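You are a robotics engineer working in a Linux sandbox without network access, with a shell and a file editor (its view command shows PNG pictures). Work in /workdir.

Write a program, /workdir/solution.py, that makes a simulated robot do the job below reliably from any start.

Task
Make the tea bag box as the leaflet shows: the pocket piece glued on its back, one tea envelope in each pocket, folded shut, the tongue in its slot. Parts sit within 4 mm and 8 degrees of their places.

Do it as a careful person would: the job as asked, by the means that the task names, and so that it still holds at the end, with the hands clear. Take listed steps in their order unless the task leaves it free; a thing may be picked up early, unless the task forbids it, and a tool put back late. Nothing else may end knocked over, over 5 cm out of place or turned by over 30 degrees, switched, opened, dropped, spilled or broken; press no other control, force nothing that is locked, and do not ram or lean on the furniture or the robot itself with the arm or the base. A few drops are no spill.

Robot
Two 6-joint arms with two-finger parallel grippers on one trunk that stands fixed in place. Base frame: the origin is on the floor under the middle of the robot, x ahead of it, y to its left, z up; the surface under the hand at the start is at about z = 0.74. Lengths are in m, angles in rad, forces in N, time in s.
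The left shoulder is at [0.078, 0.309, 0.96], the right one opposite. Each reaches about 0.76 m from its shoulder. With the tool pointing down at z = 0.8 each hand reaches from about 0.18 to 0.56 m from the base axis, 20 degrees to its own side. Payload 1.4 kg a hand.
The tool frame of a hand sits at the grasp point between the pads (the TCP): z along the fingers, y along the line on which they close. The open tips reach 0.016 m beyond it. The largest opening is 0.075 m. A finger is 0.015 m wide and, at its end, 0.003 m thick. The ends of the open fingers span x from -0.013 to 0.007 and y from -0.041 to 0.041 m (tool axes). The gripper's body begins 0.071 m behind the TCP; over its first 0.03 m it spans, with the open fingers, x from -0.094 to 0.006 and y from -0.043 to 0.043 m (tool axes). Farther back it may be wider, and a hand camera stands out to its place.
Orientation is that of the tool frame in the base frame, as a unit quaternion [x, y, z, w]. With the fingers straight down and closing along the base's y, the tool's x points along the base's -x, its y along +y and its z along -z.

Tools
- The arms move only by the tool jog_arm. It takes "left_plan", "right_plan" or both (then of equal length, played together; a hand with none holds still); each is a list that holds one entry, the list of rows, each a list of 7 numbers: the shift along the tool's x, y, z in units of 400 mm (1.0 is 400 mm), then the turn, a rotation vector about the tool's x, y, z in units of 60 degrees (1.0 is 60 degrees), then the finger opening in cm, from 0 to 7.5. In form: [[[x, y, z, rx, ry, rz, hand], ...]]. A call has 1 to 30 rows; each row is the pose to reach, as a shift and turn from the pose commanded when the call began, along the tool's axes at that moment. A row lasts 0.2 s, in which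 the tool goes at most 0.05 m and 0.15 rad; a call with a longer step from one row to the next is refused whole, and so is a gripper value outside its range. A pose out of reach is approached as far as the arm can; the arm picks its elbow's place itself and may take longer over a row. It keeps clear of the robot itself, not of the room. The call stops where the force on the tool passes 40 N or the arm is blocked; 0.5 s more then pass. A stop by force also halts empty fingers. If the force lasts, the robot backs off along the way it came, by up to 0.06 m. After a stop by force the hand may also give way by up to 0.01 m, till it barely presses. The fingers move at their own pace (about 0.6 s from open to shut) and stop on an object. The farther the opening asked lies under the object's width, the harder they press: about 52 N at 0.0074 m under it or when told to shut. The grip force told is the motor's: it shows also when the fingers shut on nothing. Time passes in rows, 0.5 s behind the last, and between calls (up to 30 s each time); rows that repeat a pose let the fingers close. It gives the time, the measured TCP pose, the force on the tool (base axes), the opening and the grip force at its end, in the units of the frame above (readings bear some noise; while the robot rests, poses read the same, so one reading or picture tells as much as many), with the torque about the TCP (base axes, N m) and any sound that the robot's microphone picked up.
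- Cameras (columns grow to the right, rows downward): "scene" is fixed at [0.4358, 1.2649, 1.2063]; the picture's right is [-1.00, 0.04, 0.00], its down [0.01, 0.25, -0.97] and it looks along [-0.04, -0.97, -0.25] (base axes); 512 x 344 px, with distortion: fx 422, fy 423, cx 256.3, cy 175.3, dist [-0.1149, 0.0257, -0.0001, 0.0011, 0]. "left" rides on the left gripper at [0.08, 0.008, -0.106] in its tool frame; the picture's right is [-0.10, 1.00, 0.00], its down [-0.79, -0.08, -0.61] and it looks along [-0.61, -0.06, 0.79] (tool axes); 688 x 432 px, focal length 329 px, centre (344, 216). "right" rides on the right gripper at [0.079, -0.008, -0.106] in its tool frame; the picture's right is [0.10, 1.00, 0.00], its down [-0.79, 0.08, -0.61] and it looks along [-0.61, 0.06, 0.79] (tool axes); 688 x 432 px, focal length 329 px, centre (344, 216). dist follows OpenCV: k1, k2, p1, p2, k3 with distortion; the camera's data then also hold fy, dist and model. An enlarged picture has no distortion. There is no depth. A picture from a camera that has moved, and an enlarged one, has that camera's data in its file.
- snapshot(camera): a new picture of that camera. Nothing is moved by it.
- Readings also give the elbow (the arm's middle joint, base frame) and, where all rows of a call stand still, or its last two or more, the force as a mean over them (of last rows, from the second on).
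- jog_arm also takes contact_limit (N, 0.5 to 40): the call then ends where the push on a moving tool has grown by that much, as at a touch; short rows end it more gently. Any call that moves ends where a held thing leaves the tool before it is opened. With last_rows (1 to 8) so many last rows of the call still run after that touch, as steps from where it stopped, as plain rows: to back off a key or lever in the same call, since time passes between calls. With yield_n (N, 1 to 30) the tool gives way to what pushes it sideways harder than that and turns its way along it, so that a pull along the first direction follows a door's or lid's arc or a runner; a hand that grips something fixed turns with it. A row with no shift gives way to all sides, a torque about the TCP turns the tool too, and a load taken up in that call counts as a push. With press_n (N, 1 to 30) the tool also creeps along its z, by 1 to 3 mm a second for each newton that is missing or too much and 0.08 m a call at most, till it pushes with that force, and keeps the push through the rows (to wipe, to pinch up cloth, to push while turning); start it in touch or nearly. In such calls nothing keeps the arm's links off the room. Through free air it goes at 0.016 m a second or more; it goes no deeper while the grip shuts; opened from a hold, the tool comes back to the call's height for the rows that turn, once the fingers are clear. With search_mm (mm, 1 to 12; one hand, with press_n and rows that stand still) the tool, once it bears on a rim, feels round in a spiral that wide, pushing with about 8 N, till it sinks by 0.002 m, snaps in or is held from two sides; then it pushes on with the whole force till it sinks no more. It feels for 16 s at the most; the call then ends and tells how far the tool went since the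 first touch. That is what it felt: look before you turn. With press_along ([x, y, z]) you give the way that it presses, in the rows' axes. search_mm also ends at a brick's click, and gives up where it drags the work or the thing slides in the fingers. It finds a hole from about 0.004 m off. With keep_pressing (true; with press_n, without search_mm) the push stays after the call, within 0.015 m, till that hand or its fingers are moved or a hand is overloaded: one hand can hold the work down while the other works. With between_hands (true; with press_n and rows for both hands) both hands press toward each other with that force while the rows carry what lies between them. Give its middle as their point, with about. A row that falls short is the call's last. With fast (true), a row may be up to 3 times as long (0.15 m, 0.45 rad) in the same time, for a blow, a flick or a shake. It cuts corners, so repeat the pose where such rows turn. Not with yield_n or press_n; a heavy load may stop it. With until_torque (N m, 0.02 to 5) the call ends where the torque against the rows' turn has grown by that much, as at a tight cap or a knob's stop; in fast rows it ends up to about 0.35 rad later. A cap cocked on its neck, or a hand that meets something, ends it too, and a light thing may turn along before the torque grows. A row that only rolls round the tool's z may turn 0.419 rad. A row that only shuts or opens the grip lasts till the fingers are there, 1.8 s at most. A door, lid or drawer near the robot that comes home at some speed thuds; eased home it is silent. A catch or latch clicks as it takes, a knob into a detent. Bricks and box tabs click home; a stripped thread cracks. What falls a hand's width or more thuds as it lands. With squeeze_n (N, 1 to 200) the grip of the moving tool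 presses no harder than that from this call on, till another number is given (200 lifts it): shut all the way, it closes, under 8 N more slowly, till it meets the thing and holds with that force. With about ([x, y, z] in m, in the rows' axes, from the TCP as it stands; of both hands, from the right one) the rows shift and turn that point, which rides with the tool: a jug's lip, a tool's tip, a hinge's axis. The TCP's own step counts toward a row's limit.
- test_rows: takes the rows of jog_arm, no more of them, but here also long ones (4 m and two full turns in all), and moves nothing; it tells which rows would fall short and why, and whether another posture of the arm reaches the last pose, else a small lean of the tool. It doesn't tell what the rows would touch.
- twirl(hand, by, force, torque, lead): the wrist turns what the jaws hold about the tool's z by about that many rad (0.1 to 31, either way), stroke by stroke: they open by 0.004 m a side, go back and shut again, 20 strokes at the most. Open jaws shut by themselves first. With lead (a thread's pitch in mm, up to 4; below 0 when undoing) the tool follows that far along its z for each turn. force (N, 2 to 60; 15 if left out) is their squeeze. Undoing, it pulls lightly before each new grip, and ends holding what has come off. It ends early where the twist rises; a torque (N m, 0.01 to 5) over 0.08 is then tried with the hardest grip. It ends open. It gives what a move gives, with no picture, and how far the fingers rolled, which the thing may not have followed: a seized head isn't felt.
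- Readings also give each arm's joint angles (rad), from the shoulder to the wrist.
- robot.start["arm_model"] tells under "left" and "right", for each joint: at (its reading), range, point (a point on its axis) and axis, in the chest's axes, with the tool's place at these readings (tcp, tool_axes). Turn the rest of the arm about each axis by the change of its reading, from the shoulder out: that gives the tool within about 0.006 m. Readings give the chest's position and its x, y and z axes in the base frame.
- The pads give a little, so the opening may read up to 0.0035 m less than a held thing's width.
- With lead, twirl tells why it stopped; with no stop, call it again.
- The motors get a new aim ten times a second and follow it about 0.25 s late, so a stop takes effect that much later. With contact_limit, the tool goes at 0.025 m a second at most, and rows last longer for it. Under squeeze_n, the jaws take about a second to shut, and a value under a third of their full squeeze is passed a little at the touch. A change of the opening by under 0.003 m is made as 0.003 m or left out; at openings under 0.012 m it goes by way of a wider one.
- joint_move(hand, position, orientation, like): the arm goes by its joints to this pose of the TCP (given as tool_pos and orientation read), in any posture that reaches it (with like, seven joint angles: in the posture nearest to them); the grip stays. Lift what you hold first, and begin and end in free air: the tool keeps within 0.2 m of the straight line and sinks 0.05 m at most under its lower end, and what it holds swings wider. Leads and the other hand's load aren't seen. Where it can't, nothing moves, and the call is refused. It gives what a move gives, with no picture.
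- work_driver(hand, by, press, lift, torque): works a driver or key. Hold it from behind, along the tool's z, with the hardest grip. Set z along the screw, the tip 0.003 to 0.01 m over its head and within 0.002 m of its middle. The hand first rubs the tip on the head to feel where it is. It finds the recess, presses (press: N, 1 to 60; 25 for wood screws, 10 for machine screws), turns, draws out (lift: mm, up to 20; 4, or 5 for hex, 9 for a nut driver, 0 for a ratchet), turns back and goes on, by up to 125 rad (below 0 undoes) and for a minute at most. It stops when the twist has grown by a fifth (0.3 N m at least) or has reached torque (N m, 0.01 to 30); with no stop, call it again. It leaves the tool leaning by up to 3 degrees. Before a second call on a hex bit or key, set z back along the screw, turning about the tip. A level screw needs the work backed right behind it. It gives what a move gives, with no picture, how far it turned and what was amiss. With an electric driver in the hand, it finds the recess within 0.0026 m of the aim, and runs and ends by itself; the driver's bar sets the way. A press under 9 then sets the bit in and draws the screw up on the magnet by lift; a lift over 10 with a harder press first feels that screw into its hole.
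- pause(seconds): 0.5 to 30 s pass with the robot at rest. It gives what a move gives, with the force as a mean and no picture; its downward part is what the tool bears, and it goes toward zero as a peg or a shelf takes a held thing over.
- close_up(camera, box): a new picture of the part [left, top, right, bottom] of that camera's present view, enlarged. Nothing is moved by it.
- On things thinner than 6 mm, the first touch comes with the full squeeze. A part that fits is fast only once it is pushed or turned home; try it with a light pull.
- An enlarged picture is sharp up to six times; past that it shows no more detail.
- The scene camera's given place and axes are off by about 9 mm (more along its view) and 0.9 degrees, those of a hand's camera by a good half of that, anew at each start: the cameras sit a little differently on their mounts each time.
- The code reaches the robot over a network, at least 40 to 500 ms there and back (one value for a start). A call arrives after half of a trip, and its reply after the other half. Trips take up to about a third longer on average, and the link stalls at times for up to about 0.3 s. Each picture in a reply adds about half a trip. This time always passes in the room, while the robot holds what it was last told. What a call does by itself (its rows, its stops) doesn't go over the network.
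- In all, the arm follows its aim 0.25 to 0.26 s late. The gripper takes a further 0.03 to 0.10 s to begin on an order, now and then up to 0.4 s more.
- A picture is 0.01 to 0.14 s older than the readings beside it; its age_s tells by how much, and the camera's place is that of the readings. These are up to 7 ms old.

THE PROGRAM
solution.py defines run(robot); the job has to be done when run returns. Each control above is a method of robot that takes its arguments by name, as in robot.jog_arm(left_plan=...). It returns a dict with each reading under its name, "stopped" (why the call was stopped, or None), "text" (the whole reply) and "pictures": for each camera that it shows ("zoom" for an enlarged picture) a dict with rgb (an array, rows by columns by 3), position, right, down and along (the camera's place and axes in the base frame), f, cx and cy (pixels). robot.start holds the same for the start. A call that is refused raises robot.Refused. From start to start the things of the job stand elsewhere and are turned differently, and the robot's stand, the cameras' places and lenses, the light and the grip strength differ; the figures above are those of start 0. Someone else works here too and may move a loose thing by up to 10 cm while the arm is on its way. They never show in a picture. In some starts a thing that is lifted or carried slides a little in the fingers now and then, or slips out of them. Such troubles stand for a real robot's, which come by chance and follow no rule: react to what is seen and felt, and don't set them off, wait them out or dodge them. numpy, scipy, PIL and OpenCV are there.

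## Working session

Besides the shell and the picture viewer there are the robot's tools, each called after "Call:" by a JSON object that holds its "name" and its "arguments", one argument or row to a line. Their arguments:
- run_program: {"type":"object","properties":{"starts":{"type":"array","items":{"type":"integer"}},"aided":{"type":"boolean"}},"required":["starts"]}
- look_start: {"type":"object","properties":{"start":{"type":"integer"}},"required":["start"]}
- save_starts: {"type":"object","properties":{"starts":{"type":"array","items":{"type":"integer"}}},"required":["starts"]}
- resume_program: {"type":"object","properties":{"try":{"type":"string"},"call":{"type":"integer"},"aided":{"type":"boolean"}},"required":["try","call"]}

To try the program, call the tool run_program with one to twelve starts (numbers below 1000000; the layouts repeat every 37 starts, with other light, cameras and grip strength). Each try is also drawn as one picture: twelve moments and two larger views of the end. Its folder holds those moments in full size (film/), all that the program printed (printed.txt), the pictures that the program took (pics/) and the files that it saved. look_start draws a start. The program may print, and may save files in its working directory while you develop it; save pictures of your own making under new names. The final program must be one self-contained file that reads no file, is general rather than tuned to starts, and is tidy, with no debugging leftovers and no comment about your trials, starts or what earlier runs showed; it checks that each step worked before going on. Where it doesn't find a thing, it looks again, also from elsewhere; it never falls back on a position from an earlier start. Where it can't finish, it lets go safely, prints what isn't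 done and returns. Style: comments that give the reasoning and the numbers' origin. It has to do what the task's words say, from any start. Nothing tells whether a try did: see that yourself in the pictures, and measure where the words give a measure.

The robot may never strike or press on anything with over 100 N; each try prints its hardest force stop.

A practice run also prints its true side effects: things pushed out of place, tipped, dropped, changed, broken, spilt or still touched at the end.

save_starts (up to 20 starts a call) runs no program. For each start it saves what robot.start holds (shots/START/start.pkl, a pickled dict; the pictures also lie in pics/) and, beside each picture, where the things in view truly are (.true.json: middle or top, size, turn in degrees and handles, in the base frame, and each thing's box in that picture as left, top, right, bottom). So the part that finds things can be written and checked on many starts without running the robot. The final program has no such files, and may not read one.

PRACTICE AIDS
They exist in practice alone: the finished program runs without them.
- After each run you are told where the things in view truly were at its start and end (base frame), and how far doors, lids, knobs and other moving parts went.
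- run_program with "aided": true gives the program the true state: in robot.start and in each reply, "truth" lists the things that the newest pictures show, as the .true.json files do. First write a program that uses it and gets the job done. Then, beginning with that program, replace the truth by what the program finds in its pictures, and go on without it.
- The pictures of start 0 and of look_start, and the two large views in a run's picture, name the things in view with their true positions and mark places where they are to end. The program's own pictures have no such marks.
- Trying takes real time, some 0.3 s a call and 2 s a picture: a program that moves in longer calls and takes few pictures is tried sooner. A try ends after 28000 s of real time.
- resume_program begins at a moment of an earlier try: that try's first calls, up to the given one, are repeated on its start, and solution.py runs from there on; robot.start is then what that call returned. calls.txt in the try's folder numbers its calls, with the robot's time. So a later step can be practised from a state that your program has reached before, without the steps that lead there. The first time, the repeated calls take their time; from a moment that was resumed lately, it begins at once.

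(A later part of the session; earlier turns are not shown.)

```bash
cd /workdir; cat src/a_geom.py src/b_shapes.py
```

```text
import copy
import time

import cv2
import numpy as np
from scipy.ndimage import gaussian_filter1d, map_coordinates
from scipy.optimize import least_squares
from scipy.spatial.transform import Rotation

MM = 0.001
X, Y, Z = np.eye(3)


def vec(*mm):
    """A vector in metres from millimetres."""
    return np.array(mm, float) * MM


def unit(v):
    return np.asarray(v, float) / np.linalg.norm(v)


def turn(v):
    """The rotation matrix of a rotation vector (Rodrigues)."""
    return cv2.Rodrigues(np.asarray(v, float))[0]


def about(axis, degrees):
    return turn(unit(axis) * np.radians(degrees))


def rotvec(R):
    return Rotation.from_matrix(R).as_rotvec()


def wrap(degrees):
    return (degrees + 180.0) % 360.0 - 180.0


def heading(v):
    return np.degrees(np.arctan2(v[1], v[0]))


class Pose:
    """A rigid placement. pose @ pose chains them, pose @ points maps points."""

    def __init__(self, p=(0, 0, 0), R=None):
        self.p = np.array(p, float)
        self.R = np.eye(3) if R is None else np.array(R, float)

    def __matmul__(self, other):
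        if isinstance(other, Pose):
            return Pose(self.R @ other.p + self.p, self.R @ other.R)
        return np.asarray(other) @ self.R.T + self.p

    def inv(self):
        return Pose(-self.R.T @ self.p, self.R.T)

    def shifted(self, d):
        return Pose(self.p + d, self.R)

    def nudged(self, x):
        """Shifted by x[:3] and turned by x[3:] about its own origin, both in the outer axes."""
        return Pose(self.p + x[:3], turn(x[3:6]) @ self.R)

    def minus(self, other):
        return np.r_[self.p - other.p, rotvec(self.R @ other.R.T)]

    @property
    def yaw(self):
        return heading(self.R[:, 0])

    def __repr__(self):
        return f"({np.round(self.p / MM, 1)} mm, {np.round(np.degrees(rotvec(self.R)), 1)} deg)"


def pointing(yaw, pitch=0.0, roll=0.0):
    """Tool axes: fingers down and the camera behind them for one who faces along yaw; pitch
    swings the fingertips forward, roll swings them to the left."""
    return about(Z, yaw) @ about(Y, -pitch) @ about(X, roll) @ np.diag([-1.0, 1.0, -1.0])


class Chain:
    """An arm's kinematics, from robot.start["arm_model"]. The third of its seven joints is fixed."""
    MOVING = [0, 1, 3, 4, 5, 6]

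    def __init__(self, start, hand):
        model = start["arm_model"][hand]
        chest = Pose(start["chest position"], np.array(start["chest axes"]).T)
        self.at = np.array(model["at"])[self.MOVING]
        self.limits = np.array(model["range"])[self.MOVING]
        self.points = chest @ np.array(model["point"])[self.MOVING]
        self.axes = np.array([unit(chest.R @ model["axis"][j]) for j in self.MOVING])
        u, _, vt = np.linalg.svd(np.array(model["tool_axes"]).T)
        self.tool = chest @ Pose(model["tcp"], u @ vt)
        # With the elbow and the wrist's yaw at a right angle and all else at zero, the upper arm
        # stands up and the hand points ahead: the link lengths for the inverse are read off there.
        tool, points, axes = self.forward([0, 0, np.pi / 2, 0, np.pi / 2, 0], True)
        self.base = points[0]
        self.signs = np.sign([axes[0, 2], axes[4, 2], axes[5, 0]])
        wrist = np.array([points[4, 0], self.base[1], points[3, 2]])
        self.wrist_in_tool = tool.inv() @ wrist
        self.shoulder = np.array([points[1, 0] - self.base[0], points[1, 2]])
        self.upper = points[2, 2] - points[1, 2]
        fore = points[3] - points[2]
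        self.fore, self.fore_bend = np.hypot(fore[0], fore[2]), np.arctan2(fore[2], fore[0])
        self.hand = wrist[0] - points[3, 0]

    def forward(self, q, with_joints=False):
        link, points, axes = Pose(), [], []
        for point, axis, angle in zip(self.points, self.axes, np.asarray(q) - self.at):
            points.append(link @ point)
            axes.append(link.R @ axis)
            R = turn(axis * angle)
            link = link @ Pose(point - R @ point, R)
        tool = link @ self.tool
        return (tool, np.array(points), np.array(axes)) if with_joints else tool

    def inverse(self, pose):
        """Joint angles (elbow up) and the least room that is left to a joint's limit or to the
        stretched arm, in rad; below zero the pose is out of reach."""
        wrist = pose @ self.wrist_in_tool - self.base
        swing = np.arctan2(wrist[1], wrist[0])
        R = turn(Z * -swing) @ pose.R
        dip, yaw = np.arctan2(-R[2, 2], R[0, 2]), np.arcsin(np.clip(R[1, 2], -1, 1))
        rest = (turn(Y * dip) @ turn(Z * yaw)).T @ R
        roll = np.arctan2(rest[2, 1], rest[1, 1])
        ahead = np.hypot(wrist[0], wrist[1]) - self.hand * np.cos(dip) - self.shoulder[0]
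        up = wrist[2] + self.base[2] + self.hand * np.sin(dip) - self.shoulder[1]
        cos = (ahead ** 2 + up ** 2 - self.upper ** 2 - self.fore ** 2) / (2 * self.upper * self.fore)
        bend = np.arccos(np.clip(cos, -1, 1))
        lean = np.arctan2(ahead, up) - np.arctan2(self.fore * np.sin(bend), self.upper + self.fore * np.cos(bend))
        elbow = bend + self.fore_bend
        q = np.array([swing * self.signs[0], lean, elbow, dip + np.pi / 2 - lean - elbow,
                      np.pi / 2 + yaw * self.signs[1], roll * self.signs[2]])
        stretch = bend - 0.25 if cos < 1 else -0.25 - (cos - 1) * 3
        return q, min(np.min(q - self.limits[:, 0]), np.min(self.limits[:, 1] - q), stretch)


# ------------------------------------------------------------------------------------------------
# The things of the job. All sizes are in mm, measured on the parts with the hand cameras.
#
# The box's frame lies on the inside of the back panel, in its middle: u (x) runs along the blank
# toward the front panel, v (y) across it, w (z) up. The pocket piece has the same frame when it is
# in its place. An envelope's frame is in its middle, with x toward the edge that goes in first.
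# ------------------------------------------------------------------------------------------------
TABLE = 0.74
CARD = 1.5
LEDGES = ((-7.5, 0.8), (-7.5, 10.1), (-1.5, 19.0))    # u where each pocket's floor begins, w of it
MOUTHS = (-7.5, -1.5, 4.7)                            # u where each pocket's roof begins
ROOFS = (9.7, 18.6, 27.4)                             # and its w
ORDER = ("green", "yellow", "purple")                 # the leaflet's steps 3 to 5, lowest pocket first


class Shape:
    """A thing as a set of flat faces; points are in metres."""

    def __init__(self, faces):
        self.points = np.concatenate(faces) * MM
        self.faces = np.split(np.arange(len(self.points)), np.cumsum([len(f) for f in faces])[:-1])
        self.edges = np.concatenate([np.c_[f, np.roll(f, -1)] for f in self.faces])


def prism(outline, low, high):
    """The faces of a plane outline drawn up from one height to another."""
    a, b = (np.c_[outline, np.full(len(outline), h)] for h in (low, high))
    return [a, b] + [np.array([a[i - 1], a[i], b[i], b[i - 1]]) for i in range(len(a))]


def oblong(u0, u1, v):
    return np.array([(u0, -v), (u1, -v), (u1, v), (u0, v)], float)


def piece_faces():
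    """A plate, two pleated side walls, the end wall and three dividers with stepped mouths."""
    faces = prism(oblong(-44.5, 44.5, 39), 0, 1.2)
    pleats = [(34.5 if i % 2 else 31.5, 1.2 + 4.3 * i) for i in range(9)]
    for side in (1, -1):
        for (v0, w0), (v1, w1) in zip(pleats, pleats[1:]):
            faces.append([(-29.4, side * v0, w0), (44, side * v0, w0), (44, side * v1, w1), (-29.4, side * v1, w1)])
    faces.append([(44.3, -33, 0.8), (44.3, 33, 0.8), (44.3, 33, 35.6), (44.3, -33, 35.6)])
    return faces + [np.c_[oblong(u, 44, 32), np.full(4, w)] for u, w in zip(MOUTHS, ROOFS)]


def round_faces(profile, sides=20):
    """A turned body from its (radius, height) profile."""
    ring = np.array([(np.cos(a), np.sin(a)) for a in np.arange(sides) * 2 * np.pi / sides])
    rings = [np.c_[ring * r, np.full(sides, h)] for r, h in profile]
    return [rings[0], rings[-1]] + [np.array([a[i - 1], a[i], b[i], b[i - 1]])
                                    for a, b in zip(rings, rings[1:]) for i in range(sides)]


# The blank's creases: u of each and the way (+u or -u) in which its wing runs on.
BOTTOM, FRONT, TOP, FLAP, TONGUE = range(5)
CREASES = ((46, 1), (84, 1), (-46, -1), (-86, -1), (-116, -1))
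FRONT_END, TONGUE_END, SLOT = 173, -125, 145.5
FLAT, SHUT = np.zeros(5), np.full(5, 90.0)
PANELS = (oblong(-46, 46, 40), oblong(46, 84, 40), oblong(84, FRONT_END, 40), oblong(-86, -46, 40),
          np.array([(-86, -40), (-86, 40), (-110, 40), (-116, 34), (-116, -34), (-110, -40)], float),
          np.array([(-116, -13.5), (-116, 13.5), (-122, 13.5), (-125, 10.5), (-125, -10.5), (-122, -13.5)]))


def panel_frames(angles):
    """For the back and the panel behind each crease: where a point of the flat blank goes to."""
    frames = [Pose()]
    for k, ((u, way), angle) in enumerate(zip(CREASES, angles)):
        axis, R = vec(u, 0, -CARD / 2), about(Y, -way * angle)
        frames.append(frames[0 if k in (BOTTOM, TOP) else -1] @ Pose(axis - R @ axis, R))
    return frames


class Box(Shape):
    """The blank, with or without the pocket piece; folded() gives its points at some angles."""

    def __init__(self, with_piece):
        parts = [prism(panel, -CARD, 0) for panel in PANELS]
        if with_piece:
            parts[0] += piece_faces()
        super().__init__(sum(parts, []))
        self.panel = np.concatenate([np.full(sum(map(len, part)), k) for k, part in enumerate(parts)])

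    def folded(self, angles):
        points = self.points.copy()
        for k, frame in enumerate(panel_frames(angles)):
            points[self.panel == k] = frame @ self.points[self.panel == k]
        return points


BLANK, BOX = Box(False), Box(True)
PIECE, PLATE = Shape(piece_faces()), Shape(piece_faces()[:6])
# An envelope is 68 x 56 x 5 with rounded edges: two slabs stand for the rounding.
ENVELOPE = Shape(prism(oblong(-34, 34, 28), -1, 1) + prism(oblong(-33, 33, 27), -2.5, 2.5))
RACKED = Shape(prism(oblong(-34, 16, 28), -1, 1) + prism(oblong(-33, 16, 27), -2.5, 2.5))   # above the rack's bars
# The shut front's marks, from the slot's middle: the slot and the white oval that is printed beyond it.
SLIT = Shape([np.c_[oblong(-2, 2, 15.5), np.zeros(4)]])
OVAL = Shape([[(36.6 + 21.2 * np.cos(a), 24.2 * np.sin(a), 0) for a in np.radians(range(0, 360, 10))]])
# The flap's white print, from the middle of the tongue's crease.
PRINT = Shape([[(-27, -37, 0), (-7, -37, 0), (-3, -33, 0), (-3, 33, 0), (-7, 37, 0), (-27, 37, 0)]])
BOARD = Shape(prism(oblong(-150, 150, 60), 0, 8))
# The bottle's frame is at its nozzle; the holder hides all under 30 mm.
HOLSTERED = Shape(round_faces([(15, 32), (15, 102), (13, 106), (9, 108)]))
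BOTTLE = Shape(round_faces([(13, 30.5), (14.9, 32.5), (14.9, 102), (13, 106), (9, 108)]))
NOZZLE = Shape(round_faces([(0.8, 0), (3, 21.8), (8, 21.9), (8, 25)]))
BAND = Shape(round_faces([(14.9, 83.1), (14.9, 94)])[9:17])         # the green band's side toward -x
HOLE = Shape(round_faces([(9.3, 29.9), (9.3, 30)]))                 # the holder's, in the same frame


def finger_points(side, opening):
    """Corners of a finger in the tool's frame: a plate that thickens and widens away from its tip."""
    return np.array([(x, side * (opening / MM / 2 + y), z) for x, z, thick in
                     ((7, 16, 3), (-13, 16, 3), (7, -24, 13), (7, -56, 24), (-94, -56, 24))
                     for y in (0, thick)]) * MM


HAND_BODY = np.array([(x, y, z) for x in (-94, 7) for y in (-50, 50) for z in (-63, -101)]) * MM
TIP = vec(-3, 0, 16)            # the middle of the fingers' ends,
TOE, HEEL = vec(7, 0, 16), vec(-13, 0, 16)      # their corner on the camera's side, and the other
# The corner of each fingertip that the hand's camera sees topmost, from the finger's inner face.
APEX = vec(5.0, 1.7, 16.0)
```

```bash
cd /workdir; cat src/c_eyes.py src/d_arm.py
```

```text
# ------------------------------------------------------------------------------------------------
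# Seeing. Each thing is told from the table by a ratio of colours, which shadows and exposure leave
# alone, and is located by fitting its model's outline to the edges of that ratio.
# ------------------------------------------------------------------------------------------------
# A colour is log(R/G), log(B/G) and -log(G), less the table's. In the first two, card lies near
# (0.14, 0.23) and up to (0.6, 0.1) in its own shade, the envelopes near (-0.6, -0.1), (0, -0.6) and
# (0.1, 0.7), and white near (-0.3, 0.3). For each tint: weights that give 1 about halfway from the
# table, and bounds on the first two.
TINTS = {"card": ((3.7, 3.7, 0), (-0.03, -1), (2, 0.45)), "green": ((-3, 0, 0), (-2, -0.45), (0, 0.15)),
         "yellow": ((0, -3.3, 0), (-0.3, -2), (0.2, 0)), "purple": ((0, 2.4, 0), (-0.08, 0.47), (0.45, 2)),
         "white": ((-2.7, 2.7, 0), (-2, 0.1), (-0.1, 1)), "pale": ((-1.2, 5.5, 0), (-2, 0.1), (0, 1)),
         "dark": ((0, 0, 1.1), (-2, -2), (2, 2))}


class View:
    """A hand camera's picture with the joint readings and the finger opening that go with it. An enlarged
    picture takes the table's colour from the whole one."""

    def __init__(self, arm, picture, whole=None):
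        self.arm, self.q, self.opening = arm, arm.joints_in(picture), arm.width
        self.rgb = np.asarray(picture["rgb"])
        # Pixel centres are whole numbers here; the camera's data count from the picture's corner.
        self.f, self.centre = picture["f"], np.array([picture["cx"], picture["cy"]]) - 0.5
        self.hidden, self.zoom = np.zeros(self.rgb.shape[:2], np.uint8), self.f / whole.f if whole else 1
        for part in (finger_points(1, self.opening), finger_points(-1, self.opening), HAND_BODY):
            self.hide(part, arm.mount(), 2)
        smooth = cv2.GaussianBlur(self.rgb.astype(np.float32), (0, 0), 0.7) + 8
        logs = np.log(np.dstack([smooth[..., ::2], np.ones_like(self.hidden)]) / smooth[..., 1:2])
        # The table is what lies near (0.28, -0.34).
        wood = logs[(np.abs(logs[..., :2] - (0.32, -0.36)) < (0.12, 0.15)).all(2) & (self.hidden == 0)]
        self.wood = whole.wood if whole else np.median(wood, 0) if len(wood) > 5000 else np.float32((0.28, -0.34, -4.8))
        self.colours = logs - self.wood
        # The same differences without the logarithm: where two colours blur, these mix evenly.
        self.linear = (np.exp(self.colours) - 1) * smooth[..., 1:2]
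        self.colours *= 1 + np.clip(smooth[..., 1:2] - 125, 0, 60) / 100        # bright parts are paler

    @property
    def camera(self):
        return self.arm.camera(self.q)

    def hide(self, points, camera=None, margin=0):
        """Leave out what lies behind the convex body with these corners, and a margin (px) round it."""
        camera = camera or self.camera
        points = points[(camera.inv() @ points)[:, 2] > 0.005]
        if len(points) > 2:
            corners = np.clip(self.pixels(points, camera), -20000, 20000).astype(np.int32)
            cv2.fillConvexPoly(self.hidden, cv2.convexHull(corners), 1)
            cv2.polylines(self.hidden, [cv2.convexHull(corners)], True, 1, round(2 * margin * self.zoom) + 1)

    def pixels(self, points, camera=None):
        d = (camera or self.camera).inv() @ points
        return self.centre + self.f * d[..., :2] / np.maximum(d[..., 2:], 0.002)

    def rays(self, pixels):
        d = (np.asarray(pixels, float) - self.centre) / self.f
        return np.concatenate([d, np.ones_like(d[..., :1])], -1) @ self.camera.R.T

    def on_level(self, pixels, z):
        """Where the lines of sight through these pixels meet a height."""
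        rays, eye = self.rays(pixels), self.camera.p
        return eye + rays * (z - eye[2]) / np.minimum(rays[..., 2:], -0.02)

    def tint(self, colour):
        return self.colours @ np.float32(TINTS[colour][0])

    def mask(self, colour):
        _, low, high = TINTS[colour]
        within = ((self.colours[..., :2] > low) & (self.colours[..., :2] < high)).all(2)
        within &= (self.rgb.max(2) > 25) | (colour == "dark")
        return ((self.tint(colour) > 1) & within & (self.hidden == 0)).astype(np.uint8)

    def shown(self, points, camera=None):
        """The share of these points that the picture shows, or would show from another place."""
        return np.mean(sample(self.hidden, self.pixels(points, camera), 1) == 0)

    def silhouette(self, shape, points, camera=None, scale=1.0):
        corners = (np.clip(self.pixels(points, camera), -20000, 20000) + 0.5) * scale - 0.5
        corners = np.round(corners * 16).astype(np.int32)
        image = np.zeros([round(n * scale) for n in self.hidden.shape], np.uint8)
        for face in shape.faces:
            cv2.fillConvexPoly(image, corners[face], 1, cv2.LINE_8, 4)
        return image

    def outline(self, shape, points, camera):
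        """Samples of the model's outline, every 3 px: the edges' ends, the share of the way between
        them, the pixels and the outward normals."""
        ends = shape.edges[np.all((camera.inv() @ points)[shape.edges, 2] > 0.02, axis=1)]
        a, b = self.pixels(points, camera)[ends].transpose(1, 0, 2)
        length = np.linalg.norm(b - a, axis=1)
        counts = np.clip(np.round(length / 3), 0, 300).astype(int)
        which = np.repeat(np.arange(len(ends)), counts)
        share = (np.arange(len(which)) - np.repeat(np.cumsum(counts) - counts, counts) + 0.5) / counts[which]
        ends, normals = ends[which], (b - a)[which, ::-1] * (1, -1) / length[which, None]
        pixels = self.pixels(along(points, ends, share), camera)
        keep = sample(self.hidden, pixels, 1) == 0
        ends, share, pixels, normals = ends[keep], share[keep], pixels[keep], normals[keep]
        # Drawn three times as large, the silhouette tells to half a pixel which edges bound it.
        drawn = self.silhouette(shape, points, camera, 3.0)
        left, right = (sample(drawn, (pixels + s * normals + 0.5) * 3 - 0.5, 1) for s in (0.5, -0.5))
        keep = np.nonzero(left != right)[0]
        keep = keep[np.unique(np.round(pixels[keep] / 2.5), axis=0, return_index=True)[1]]
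        return ends[keep], share[keep], pixels[keep], normals[keep] * np.where(left[keep] > 0, -1, 1)[:, None]

    def edges(self, colour, pixels, normals, reach):
        """How far along each normal the colour falls off most steeply; nan where it doesn't."""
        steps = np.arange(-reach - 4, reach + 4.1, 0.5)
        line, rows = pixels[:, None] + steps[:, None] * normals[:, None], np.arange(len(pixels))
        fall, even = (-2 * gaussian_filter1d(map_coordinates(image, [line[..., 1], line[..., 0]], order=1, mode="nearest"),
                                             1.6, axis=1, order=1)
                      for image in (np.minimum(self.tint(colour), 2.2), self.linear @ np.float32(TINTS[colour][0])))
        fall[cv2.dilate(sample(self.hidden, line, 1), np.ones((1, 7), np.uint8)) > 0] = 0
        best = 8 + np.argmax((fall * (1 - 0.5 * (steps / (reach + 3)) ** 2))[:, 8:-8], axis=1)
        found = (fall[rows, best] > 0.15) & (fall[rows, best - 1] > 0) & (fall[rows, best + 1] > 0)
        # In the ratios a dark thing seems a pixel smaller all round; the linear colours put that right.
        best += np.argmax(even[rows[:, None], best[:, None] + np.arange(-3, 4)], axis=1) - 3
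        a, b, c = (even[rows, best + k] for k in (-1, 0, 1))
        return np.where(found, steps[best] + np.clip(0.25 * (a - c) / np.minimum(a - 2 * b + c, -1e-9), -0.5, 0.5), np.nan)


def fingertips(views):
    """The pixels of the two fingers' apexes (left one first) in pictures taken with one opening. They
    are the topmost points of what is dark in nearly all of them, within 22 px of their given place."""
    red = np.percentile([view.rgb[..., 0] for view in views], 70, axis=0).astype(np.float32)
    red, tips = cv2.GaussianBlur(cv2.resize(red, None, fx=4, fy=4, interpolation=cv2.INTER_CUBIC), (0, 0), 2), []
    for side in (-1, 1):
        guess = views[0].pixels(apex(side, views[0].opening), views[0].arm.given_mount)
        x0, y0 = np.round(4 * (guess - (34, 40))).astype(int)
        patch = red[y0:y0 + 4 * 86, x0:x0 + 4 * 68]
        dark, light = np.percentile(patch, 2), np.median(patch[:40])
        _, labels, stats, _ = cv2.connectedComponentsWithStats((patch < (dark + light) / 2).astype(np.uint8))
        rooted = [k for k in np.unique(labels[-1]) if k]
        if light < 1.5 * dark or not rooted:
            raise Trouble("the fingertips are not to be made out")
        rows, columns = np.nonzero(labels == max(rooted, key=lambda k: stats[k, cv2.CC_STAT_AREA]))
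        top, middle = rows.min(), columns[rows < rows.min() + 6].mean()
        tips.append((np.array([x0 + middle, y0 + top - 0.5]) + 0.5) / 4 - 0.5)
    return np.array(tips)


def apex(side, opening):
    return APEX * (1, side, 1) + Y * side * opening / 2


def along(points, ends, share):
    return points[ends[:, 0]] * (1 - share[:, None]) + points[ends[:, 1]] * share[:, None]


def sample(image, pixels, outside):
    """The image at the nearest pixels."""
    x, y = np.round(pixels).astype(int).T
    inside = (x >= 0) & (y >= 0) & (x < image.shape[1]) & (y < image.shape[0])
    values = np.where(inside, image[np.clip(y, 0, image.shape[0] - 1), np.clip(x, 0, image.shape[1] - 1)], outside)
    return np.ascontiguousarray(values.T.astype(image.dtype))


def fit(sights, spread, reaches, extra=None, x=None):
    """Fit parameters x (zero at first, with these standard deviations) to outlines in pictures.
    sights lists (view, shape, colour, place), where place(x) gives the shape's points and the
    camera. Edges are sought within each reach (px) in turn. extra(x) may add more residuals.
    Returns x and, for each sight, the share of its outline that has an edge within 1.5 px."""
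    spread = np.asarray(spread, float)
    x = np.zeros(len(spread)) if x is None else x
    for reach in reaches:
        matches, totals = [], []
        for view, shape, colour, place in sights:
            ends, share, pixels, normals = view.outline(shape, *place(x))
            offset = view.edges(colour, pixels, normals, reach) if len(ends) else np.zeros(0)
            ok = np.isfinite(offset)
            matches.append((ends[ok], share[ok], pixels[ok] + normals[ok] * offset[ok, None], normals[ok]))
            totals.append(len(ends))

        def misses(x):
            result = []
            for (view, _, _, place), (ends, share, found, normals) in zip(sights, matches):
                points, camera = place(x)
                result.append(np.sum((view.pixels(along(points, ends, share), camera) - found) * normals, 1))
            return result

        def residuals(x):
            return np.concatenate(misses(x) + [x / spread] + ([extra(x)] if extra else []))

        count, r = sum(len(m[0]) for m in matches), residuals(x)
        slopes = np.array([(residuals(x + step) - r) * 100 for step in np.diag(spread / 100)]).T
        # Least squares on the linear model, reweighted so that stray edges lose their say.
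        change, weights = np.zeros(len(x)), np.ones(len(r))
        for scale in np.geomspace(reach, max(0.5, reach / 8), 6):
            weights[:count] = 1 / np.sqrt(1 + ((r + slopes @ change)[:count] / scale) ** 2) / max(1, reach / 4)
            change = np.linalg.lstsq(slopes * weights[:, None], -r * weights, rcond=None)[0]
        x = x + change * spread
    return x, np.array([np.sum(np.abs(m) < 1.5) / max(total, 25) for m, total in zip(misses(x), totals)])


FINE, ROUGH = (5, 3, 2), (18, 12, 8, 5, 3, 2)
# What is left open for a thing on the table: the arm's own error in height and tilt is small.
ON_TABLE = (0.02, 0.02, 0.0008, 0.005, 0.005, 0.3)
UNMOVED = (0.002, 0.002, 0.0015, 0.005, 0.005, 0.03)
ROUGHLY_ON_TABLE = (0.03, 0.03, 0.004, 0.02, 0.02, 0.3)


def locate(views, shape, colour, pose, spread=ON_TABLE, reaches=ROUGH, points=None):
    """The pose of a rigid thing near the given one, and the share of its outline that fits."""
    points = shape.points if points is None else points
    sights = [(v, shape, colour, lambda x, camera=v.camera: (pose.nudged(x) @ points, camera)) for v in views]
    x, shares = fit(sights, spread, reaches)
    return pose.nudged(x), shares.max()


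def locate_box(views, pose, angles, spread, slack, reaches=ROUGH):
    """The same for the box, with the angles of its creases, which may be off by about slack (degrees)."""
    sights = [(v, BOX, "card", lambda x, camera=v.camera: (pose.nudged(x) @ BOX.folded(angles + x[6:]), camera)) for v in views]
    x, shares = fit(sights, np.r_[spread, slack * np.ones(5)], reaches)
    return pose.nudged(x), angles + x[6:], shares.max()


def locate_held(view, marks, held):
    """The same for a thing in the view's own hand, in the tool's frame; marks lists (shape, its points,
    colour). Between the pads it can slide along x and z and turn about y: such changes are tried."""
    camera, best = view.arm.mount(), (0.0, held)
    for dx, dz, dr in [(0, 0, 0), (0, 0.012, 0), (0.012, 0, 0), (-0.012, 0, 0), (0, 0, 0.3), (0, 0, -0.3), (0, 0, 0.6), (0, 0, -0.6)]:
        start = Pose(TIP + (dx, 0, dz), turn(Y * dr)) @ Pose(-TIP) @ held
        sights = [(view, shape, colour, lambda x, points=points: (Pose().nudged(x) @ start @ points, camera))
                  for shape, points, colour in marks]
        x, shares = fit(sights, (0.005, 0.001, 0.005, 0.01, 0.1, 0.01), ROUGH)
        pose, score = Pose().nudged(x) @ start, shares.mean()
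        if marks[0][0] is ENVELOPE:         # its label's edge can pass for its own: its colour must not run on
            drawn = cv2.dilate(view.silhouette(ENVELOPE, pose @ ENVELOPE.points, camera), np.ones((5, 5), np.uint8)) > 0
            labels = cv2.connectedComponents(view.mask(marks[0][2]))[1]
            blob = np.isin(labels, labels[drawn]) & (labels > 0)
            score -= 2 * np.sum(blob & ~drawn) / max(blob.sum(), 1)
        best = max(best, (score - 0.05 * (best[0] > 0), pose), key=lambda entry: entry[0])
        if best[0] > 0.75:
            break
    return best[1], best[0]


def unmoved(before, view, region):
    """Whether the fine shading inside a region matches best at the same height in both pictures."""
    logs = [np.log(v.rgb[..., 0].astype(np.float32) + 8) for v in (before, view)]
    a, b = (np.tanh(10 * (cv2.GaussianBlur(g, (0, 0), 1) - cv2.GaussianBlur(g, (0, 0), 3))) for g in logs)
    region = cv2.erode(region & (1 - view.hidden), np.ones((7, 7), np.uint8)) > 0
    match = [np.corrcoef(a[region], np.roll(b, k, 0)[region])[0, 1] for k in range(-8, 9)]
    note("  unmoved", np.argmax(match) - 8, max(match))  # DEV
    return abs(np.argmax(match) - 8) <= 1 and max(match) > 0.5


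def search(view, shape, points, mask, stances, turns, allowed):
    """Candidates [(overlap, pose)], best first, for a thing that may be at any allowed place, in one
    of the stances (poses at the right height) and turned in any way. Each blob of the mask is
    compared with the model's silhouette, in a picture of a quarter the size."""
    camera, scale = view.camera, 0.25
    mask, hidden = (cv2.resize(m.astype(np.float32), None, fx=scale, fy=scale, interpolation=cv2.INTER_AREA) > 0.3
                    for m in (mask, view.hidden))
    count, labels = cv2.connectedComponents(cv2.morphologyEx(mask.astype(np.uint8), cv2.MORPH_CLOSE, np.ones((3, 3), np.uint8)))
    middle, found = (points.min(0) + points.max(0)) / 2, []

    def centre_of(region, z):
        rows, columns = np.nonzero(region)
        return view.on_level((np.array([columns.mean(), rows.mean()]) + 0.5) / scale - 0.5, z)

    for k in range(1, count):
        blob = np.zeros(mask.shape, np.uint8)       # filled, since labels and glue make holes in it
        cv2.fillConvexPoly(blob, cv2.convexHull(cv2.findNonZero((labels == k).astype(np.uint8))), 1)
        blob = (blob > 0) & ~hidden
        for stance in stances if blob.sum() > 15 else []:
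            z = (stance @ middle)[2]
            target = centre_of(blob, z)
            for angle in turns if allowed(target) else []:
                pose = Pose(R=about(Z, angle)) @ stance
                pose = pose.shifted(target - pose @ middle)
                for last in [False] * 4 + [True]:
                    drawn = (view.silhouette(shape, pose @ points, camera, scale) > 0) & ~hidden
                    if not drawn.any():
                        break
                    if last:
                        found.append((np.sum(drawn & (mask | blob)) / np.sum(drawn | blob), pose))
                    else:
                        pose = pose.shifted(target - centre_of(drawn, z))
    return sorted(found, key=lambda entry: -entry[0])


# ------------------------------------------------------------------------------------------------
# The arms. The readings come from the motors, so the true pose is modelled: an offset in each joint,
# a shift and tilt of the arm's foot, a shift and turn of the camera on its mount, a shift of the hand.
# Bench.calibrate finds these numbers; all poses outside this class are true poses.
# ------------------------------------------------------------------------------------------------
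class Trouble(Exception):
    """A step has not worked, or cannot be done as things stand."""


ERROR_SPREAD = np.r_[0.01, [0.04] * 5, [0.008] * 3, [0.015] * 2, [0.005] * 3, [0.008] * 3, 0.0015, 0.0015, 0.004]
# The joints give under the hand's weight, by so many rad for each metre of its lever (measured).
GIVE = np.array([0, 0.017, 0.014, 0.08, 0.09, 0])
FRICTION = 2.5      # N; in free air the upward force reads up to so much, from the joints' friction
# Balls (x, y, z, radius in mm, tool frame) that cover the hand's body, its motor and its camera.
HAND_BALLS = np.array([(x, y, -82, 27) for x in (-70, -44, -16) for y in (-26, 26)]
                      + [(-44, 0, z, 36) for z in (-115, -145, -175)]
                      + [(80, 0, -106, 25), (50, 0, -116, 14), (20, 0, -124, 14)]) * MM

FINGER_BALLS = np.array([(x, 0.8 * r, z, r) for x, z, r in (
    (-3, 11, 4), (-3, -5, 8), (-22, -8, 8), (-5, -30, 12), (-42, -30, 12), (-5, -50, 14), (-75, -52, 14))]) * MM


class Arm:
    clicks = 0      # how many have been heard

    def __init__(self, robot, hand):
        self.robot, self.hand, self.chain = robot, hand, Chain(robot.start, hand)
        self.error = np.zeros(len(ERROR_SPREAD))
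        self.note(robot.start)
        self.given_mount = self.chain.forward(self.q).inv() @ self.camera_in(robot.start["pictures"][hand])
        self.command = self.q           # the joint angles of the pose last commanded
        self.trim = np.zeros(6)         # what has to be commanded on top to arrive, in the joints
        self.goal = self.pose
        self.opening = 7.5 if self.width > 0.07 else 100 * self.width       # as commanded, cm
        self.load = np.zeros((0, 3))    # points of the held thing, in the tool's frame

    def note(self, reply):
        read = Pose(reply[self.hand + "_tool_pos"], Rotation.from_quat(reply[self.hand + "_orientation"]).as_matrix())
        self.q = self.chain.inverse(read)[0]
        self.width, self.squeeze = reply[self.hand + "_width"], reply[self.hand + "_gripper_force"]
        self.force = np.array(reply[self.hand + "_force"])

    @staticmethod
    def camera_in(picture):
        u, _, vt = np.linalg.svd(np.array([picture["right"], picture["down"], picture["along"]]).T)
        return Pose(picture["position"], u @ vt)

    def joints_in(self, picture):
        return self.chain.inverse(self.camera_in(picture) @ self.given_mount.inv())[0]

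    def offsets(self, q, error):
        """True minus read joint angles."""
        tool, points, axes = self.chain.forward(q, True)
        lever = tool @ vec(-35, 0, -95) - points
        return error[:6] + GIVE * (lever[:, 0] * axes[:, 1] - lever[:, 1] * axes[:, 0])

    def foot(self, error):
        R = turn(np.r_[error[9:11], 0])
        return Pose(self.chain.base - R @ self.chain.base + error[6:9], R)

    def tool(self, q, error=None):
        error = self.error if error is None else error
        return self.foot(error) @ self.chain.forward(q + self.offsets(q, error)) @ Pose(error[17:])

    def mount(self, error=None):
        return self.given_mount.nudged((self.error if error is None else error)[11:17])

    def camera(self, q, error=None):
        return self.tool(q, error) @ self.mount(error)

    @property
    def pose(self):
        return self.tool(self.q)

    def joints_for(self, pose):
        """The readings at which the tool truly has this pose."""
        q, room = self.chain.inverse(self.foot(self.error).inv() @ pose @ Pose(-self.error[17:]))
        if room < -0.1 or self.room(pose) < -0.01:
            raise Trouble(f"the {self.hand} hand cannot reach {pose}")
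        return q - self.offsets(q, self.error)

    def room(self, pose):
        """How far (rad) the pose is from the end of the arm's range, whichever way it is read."""
        q, room = self.chain.inverse(self.foot(self.error).inv() @ pose @ Pose(-self.error[17:]))
        q = q - self.error[:6]
        return min(room, np.min(q - self.chain.limits[:, 0]), np.min(self.chain.limits[:, 1] - q))

    def balls(self, q, opening=None):
        """Balls (x, y, z, radius) at these joint angles: those of the hand's body and the forearm,
        and those of the fingers and their load."""
        tool, points, _ = self.chain.forward(q + self.error[:6], True)
        tool, points = self.foot(self.error) @ tool @ Pose(self.error[17:]), self.foot(self.error) @ points
        half = (self.width if opening is None else opening) / 2
        fingers = np.r_[FINGER_BALLS + (0, half, 0, 0), (FINGER_BALLS + (0, half, 0, 0)) * (1, -1, 1, 1),
                        np.c_[self.load, np.zeros(len(self.load))]]
        links = [(*points[4], 0.042), (*points[3], 0.045)] + [
            (*(points[3] + (points[2] - points[3]) * s), 0.036) for s in (0.25, 0.5, 0.75, 1)]
        return np.r_[np.c_[tool @ HAND_BALLS[:, :3], HAND_BALLS[:, 3]], links], np.c_[tool @ fingers[:, :3], fingers[:, 3]]

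    def bulk(self):
        return np.concatenate(self.balls(self.q))

    def play(self, path, **options):
        """Command these joint angles, one a row. False if the call was stopped."""
        for first in range(0, len(path), 30):
            origin, part = self.chain.forward(self.command).inv(), path[first:first + 30]
            steps = [origin @ self.chain.forward(q) for q in part]
            rows = [[*map(float, step.p / 0.4), *map(float, rotvec(step.R) / np.radians(60)), float(self.opening)]
                    for step in steps]
            reply = self.robot.jog_arm(**{self.hand + "_plan": [rows]}, **options)
            self.note(reply)
            self.clicks += "heard: click" in reply["text"]
            if reply["stopped"]:
                self.command, self.goal = self.q, self.pose
                return False
            self.command = part[-1]
        return True

    def through(self, joints, step=0.03, **options):
        """Pass through these joint readings, in rows of at most step and 0.12 rad (the limit is 0.15)."""
        path, low, high = [self.command], self.chain.limits[:, 0] + 0.005, self.chain.limits[:, 1] - 0.005
        for q in joints:
            a, b = path[-1], np.clip(q + self.trim, low, high)
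            poses = [self.chain.forward(a + (b - a) * s) for s in np.linspace(0, 1, 6)]
            moves = np.array([n.minus(p) for p, n in zip(poses, poses[1:])]) * 5
            rows = int(max(np.linalg.norm(moves[:, :3], axis=1).max() / step,
                           np.linalg.norm(moves[:, 3:], axis=1).max() / 0.12)) + 1
            path += [a + (b - a) * (i + 1) / rows for i in range(rows)]
        self.goal = self.tool(joints[-1])
        return self.play(path[1:], **options)

    def go(self, *poses, step=0.02, **options):
        """Straight lines from the last goal through these poses. False if the call was stopped."""
        joints, at = [], self.goal
        for pose in poses:
            d = pose.minus(at)
            count = int(max(np.linalg.norm(d[:3]) / step, np.linalg.norm(d[3:]) / 0.1) * 1.05) + 1
            joints += [self.joints_for(at.nudged(d * (i + 1) / count)) for i in range(count)]
            at = pose
        done = self.through(joints, step * 1.5, **options)
        if done:
            self.goal = poses[-1]
        return done

    def settle(self, within=0.0005, tries=5):
        """The joints' friction leaves the tool off its goal: add what is missing to the command."""
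        goal = self.goal
        for _ in range(tries):
            miss = goal.minus(self.pose)
            if np.linalg.norm(miss[:3]) < within and np.linalg.norm(miss[3:]) < within * 20:
                break
            self.trim = np.clip(self.trim + 0.8 * (self.joints_for(goal) - self.q), -0.025, 0.025)
            if not self.go(goal):
                break

    def alight(self, pose):
        """Come down to a pose from 10 mm above it, with every joint on the move. The friction then leaves the
        tool off by much the same each time, so that a few repeats bring it to within some tenths of a mm."""
        q = self.joints_for(pose)
        above = self.joints_for(pose.shifted(Z * 0.01)) - q
        above = np.where(above > -0.003, np.maximum(above, 0.015), np.minimum(above, -0.015))
        self.play([q + self.trim + above * s for s in (0.5, 1, 1, 0.75, 0.5, 0.25, 0, 0)])
        self.rest()
        self.goal, self.trim = pose, np.clip(self.trim + 0.4 * (q - self.q), -0.025, 0.025)

    def creep(self, *poses, step=0.006):
        """Along straight lines in short calls, each of which makes up for the lag of the one before."""
        for pose in poses:
            start, d = self.goal, pose.minus(self.goal)
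            count = int(max(np.linalg.norm(d[:3]) / step, np.linalg.norm(d[3:]) / (10 * step))) + 1
            for i in range(count):
                self.trim = np.clip(self.trim + 0.5 * (self.joints_for(self.goal) - self.q), -0.03, 0.03)
                if not self.go(start.nudged(d * (i + 1) / count), step=step / 2):
                    raise Trouble(f"the {self.hand} hand was stopped")

    def press(self, force, reach):
        """Step down until the tool pushes with this force; False if nothing is met within reach.
        The push lasts until the next move."""
        start = self.pose.p[2]
        while self.force[2] < force + FRICTION and start - self.pose.p[2] < reach and start - self.goal.p[2] < reach + 0.02:
            self.go(self.goal.shifted(Z * -0.0015))
        self.goal = Pose((*self.goal.p[:2], self.pose.p[2]), self.goal.R)
        return self.force[2] >= force + FRICTION

    def fingers(self, cm, **options):
        """Set the opening and wait until the fingers have stopped."""
        self.opening = cm
        for _ in range(8):
            before = self.width
            self.play([self.command] * 2, **options)
            if abs(self.width - cm / 100) < 0.0012 or (abs(self.width - before) < 0.0003 and self.squeeze > 1.5):
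                break

    def rest(self):
        """The arm creeps on for a second or so after a move: wait until it stands."""
        for _ in range(6):
            before = self.q
            self.note(self.robot.pause(seconds=0.5))
            if np.abs(self.q - before).max() < 0.002:
                break

    def look(self):
        """A picture; it is older than its readings, so the arm has to be at rest."""
        self.rest()
        return View(self, self.robot.snapshot(camera=self.hand)["pictures"][self.hand])
```

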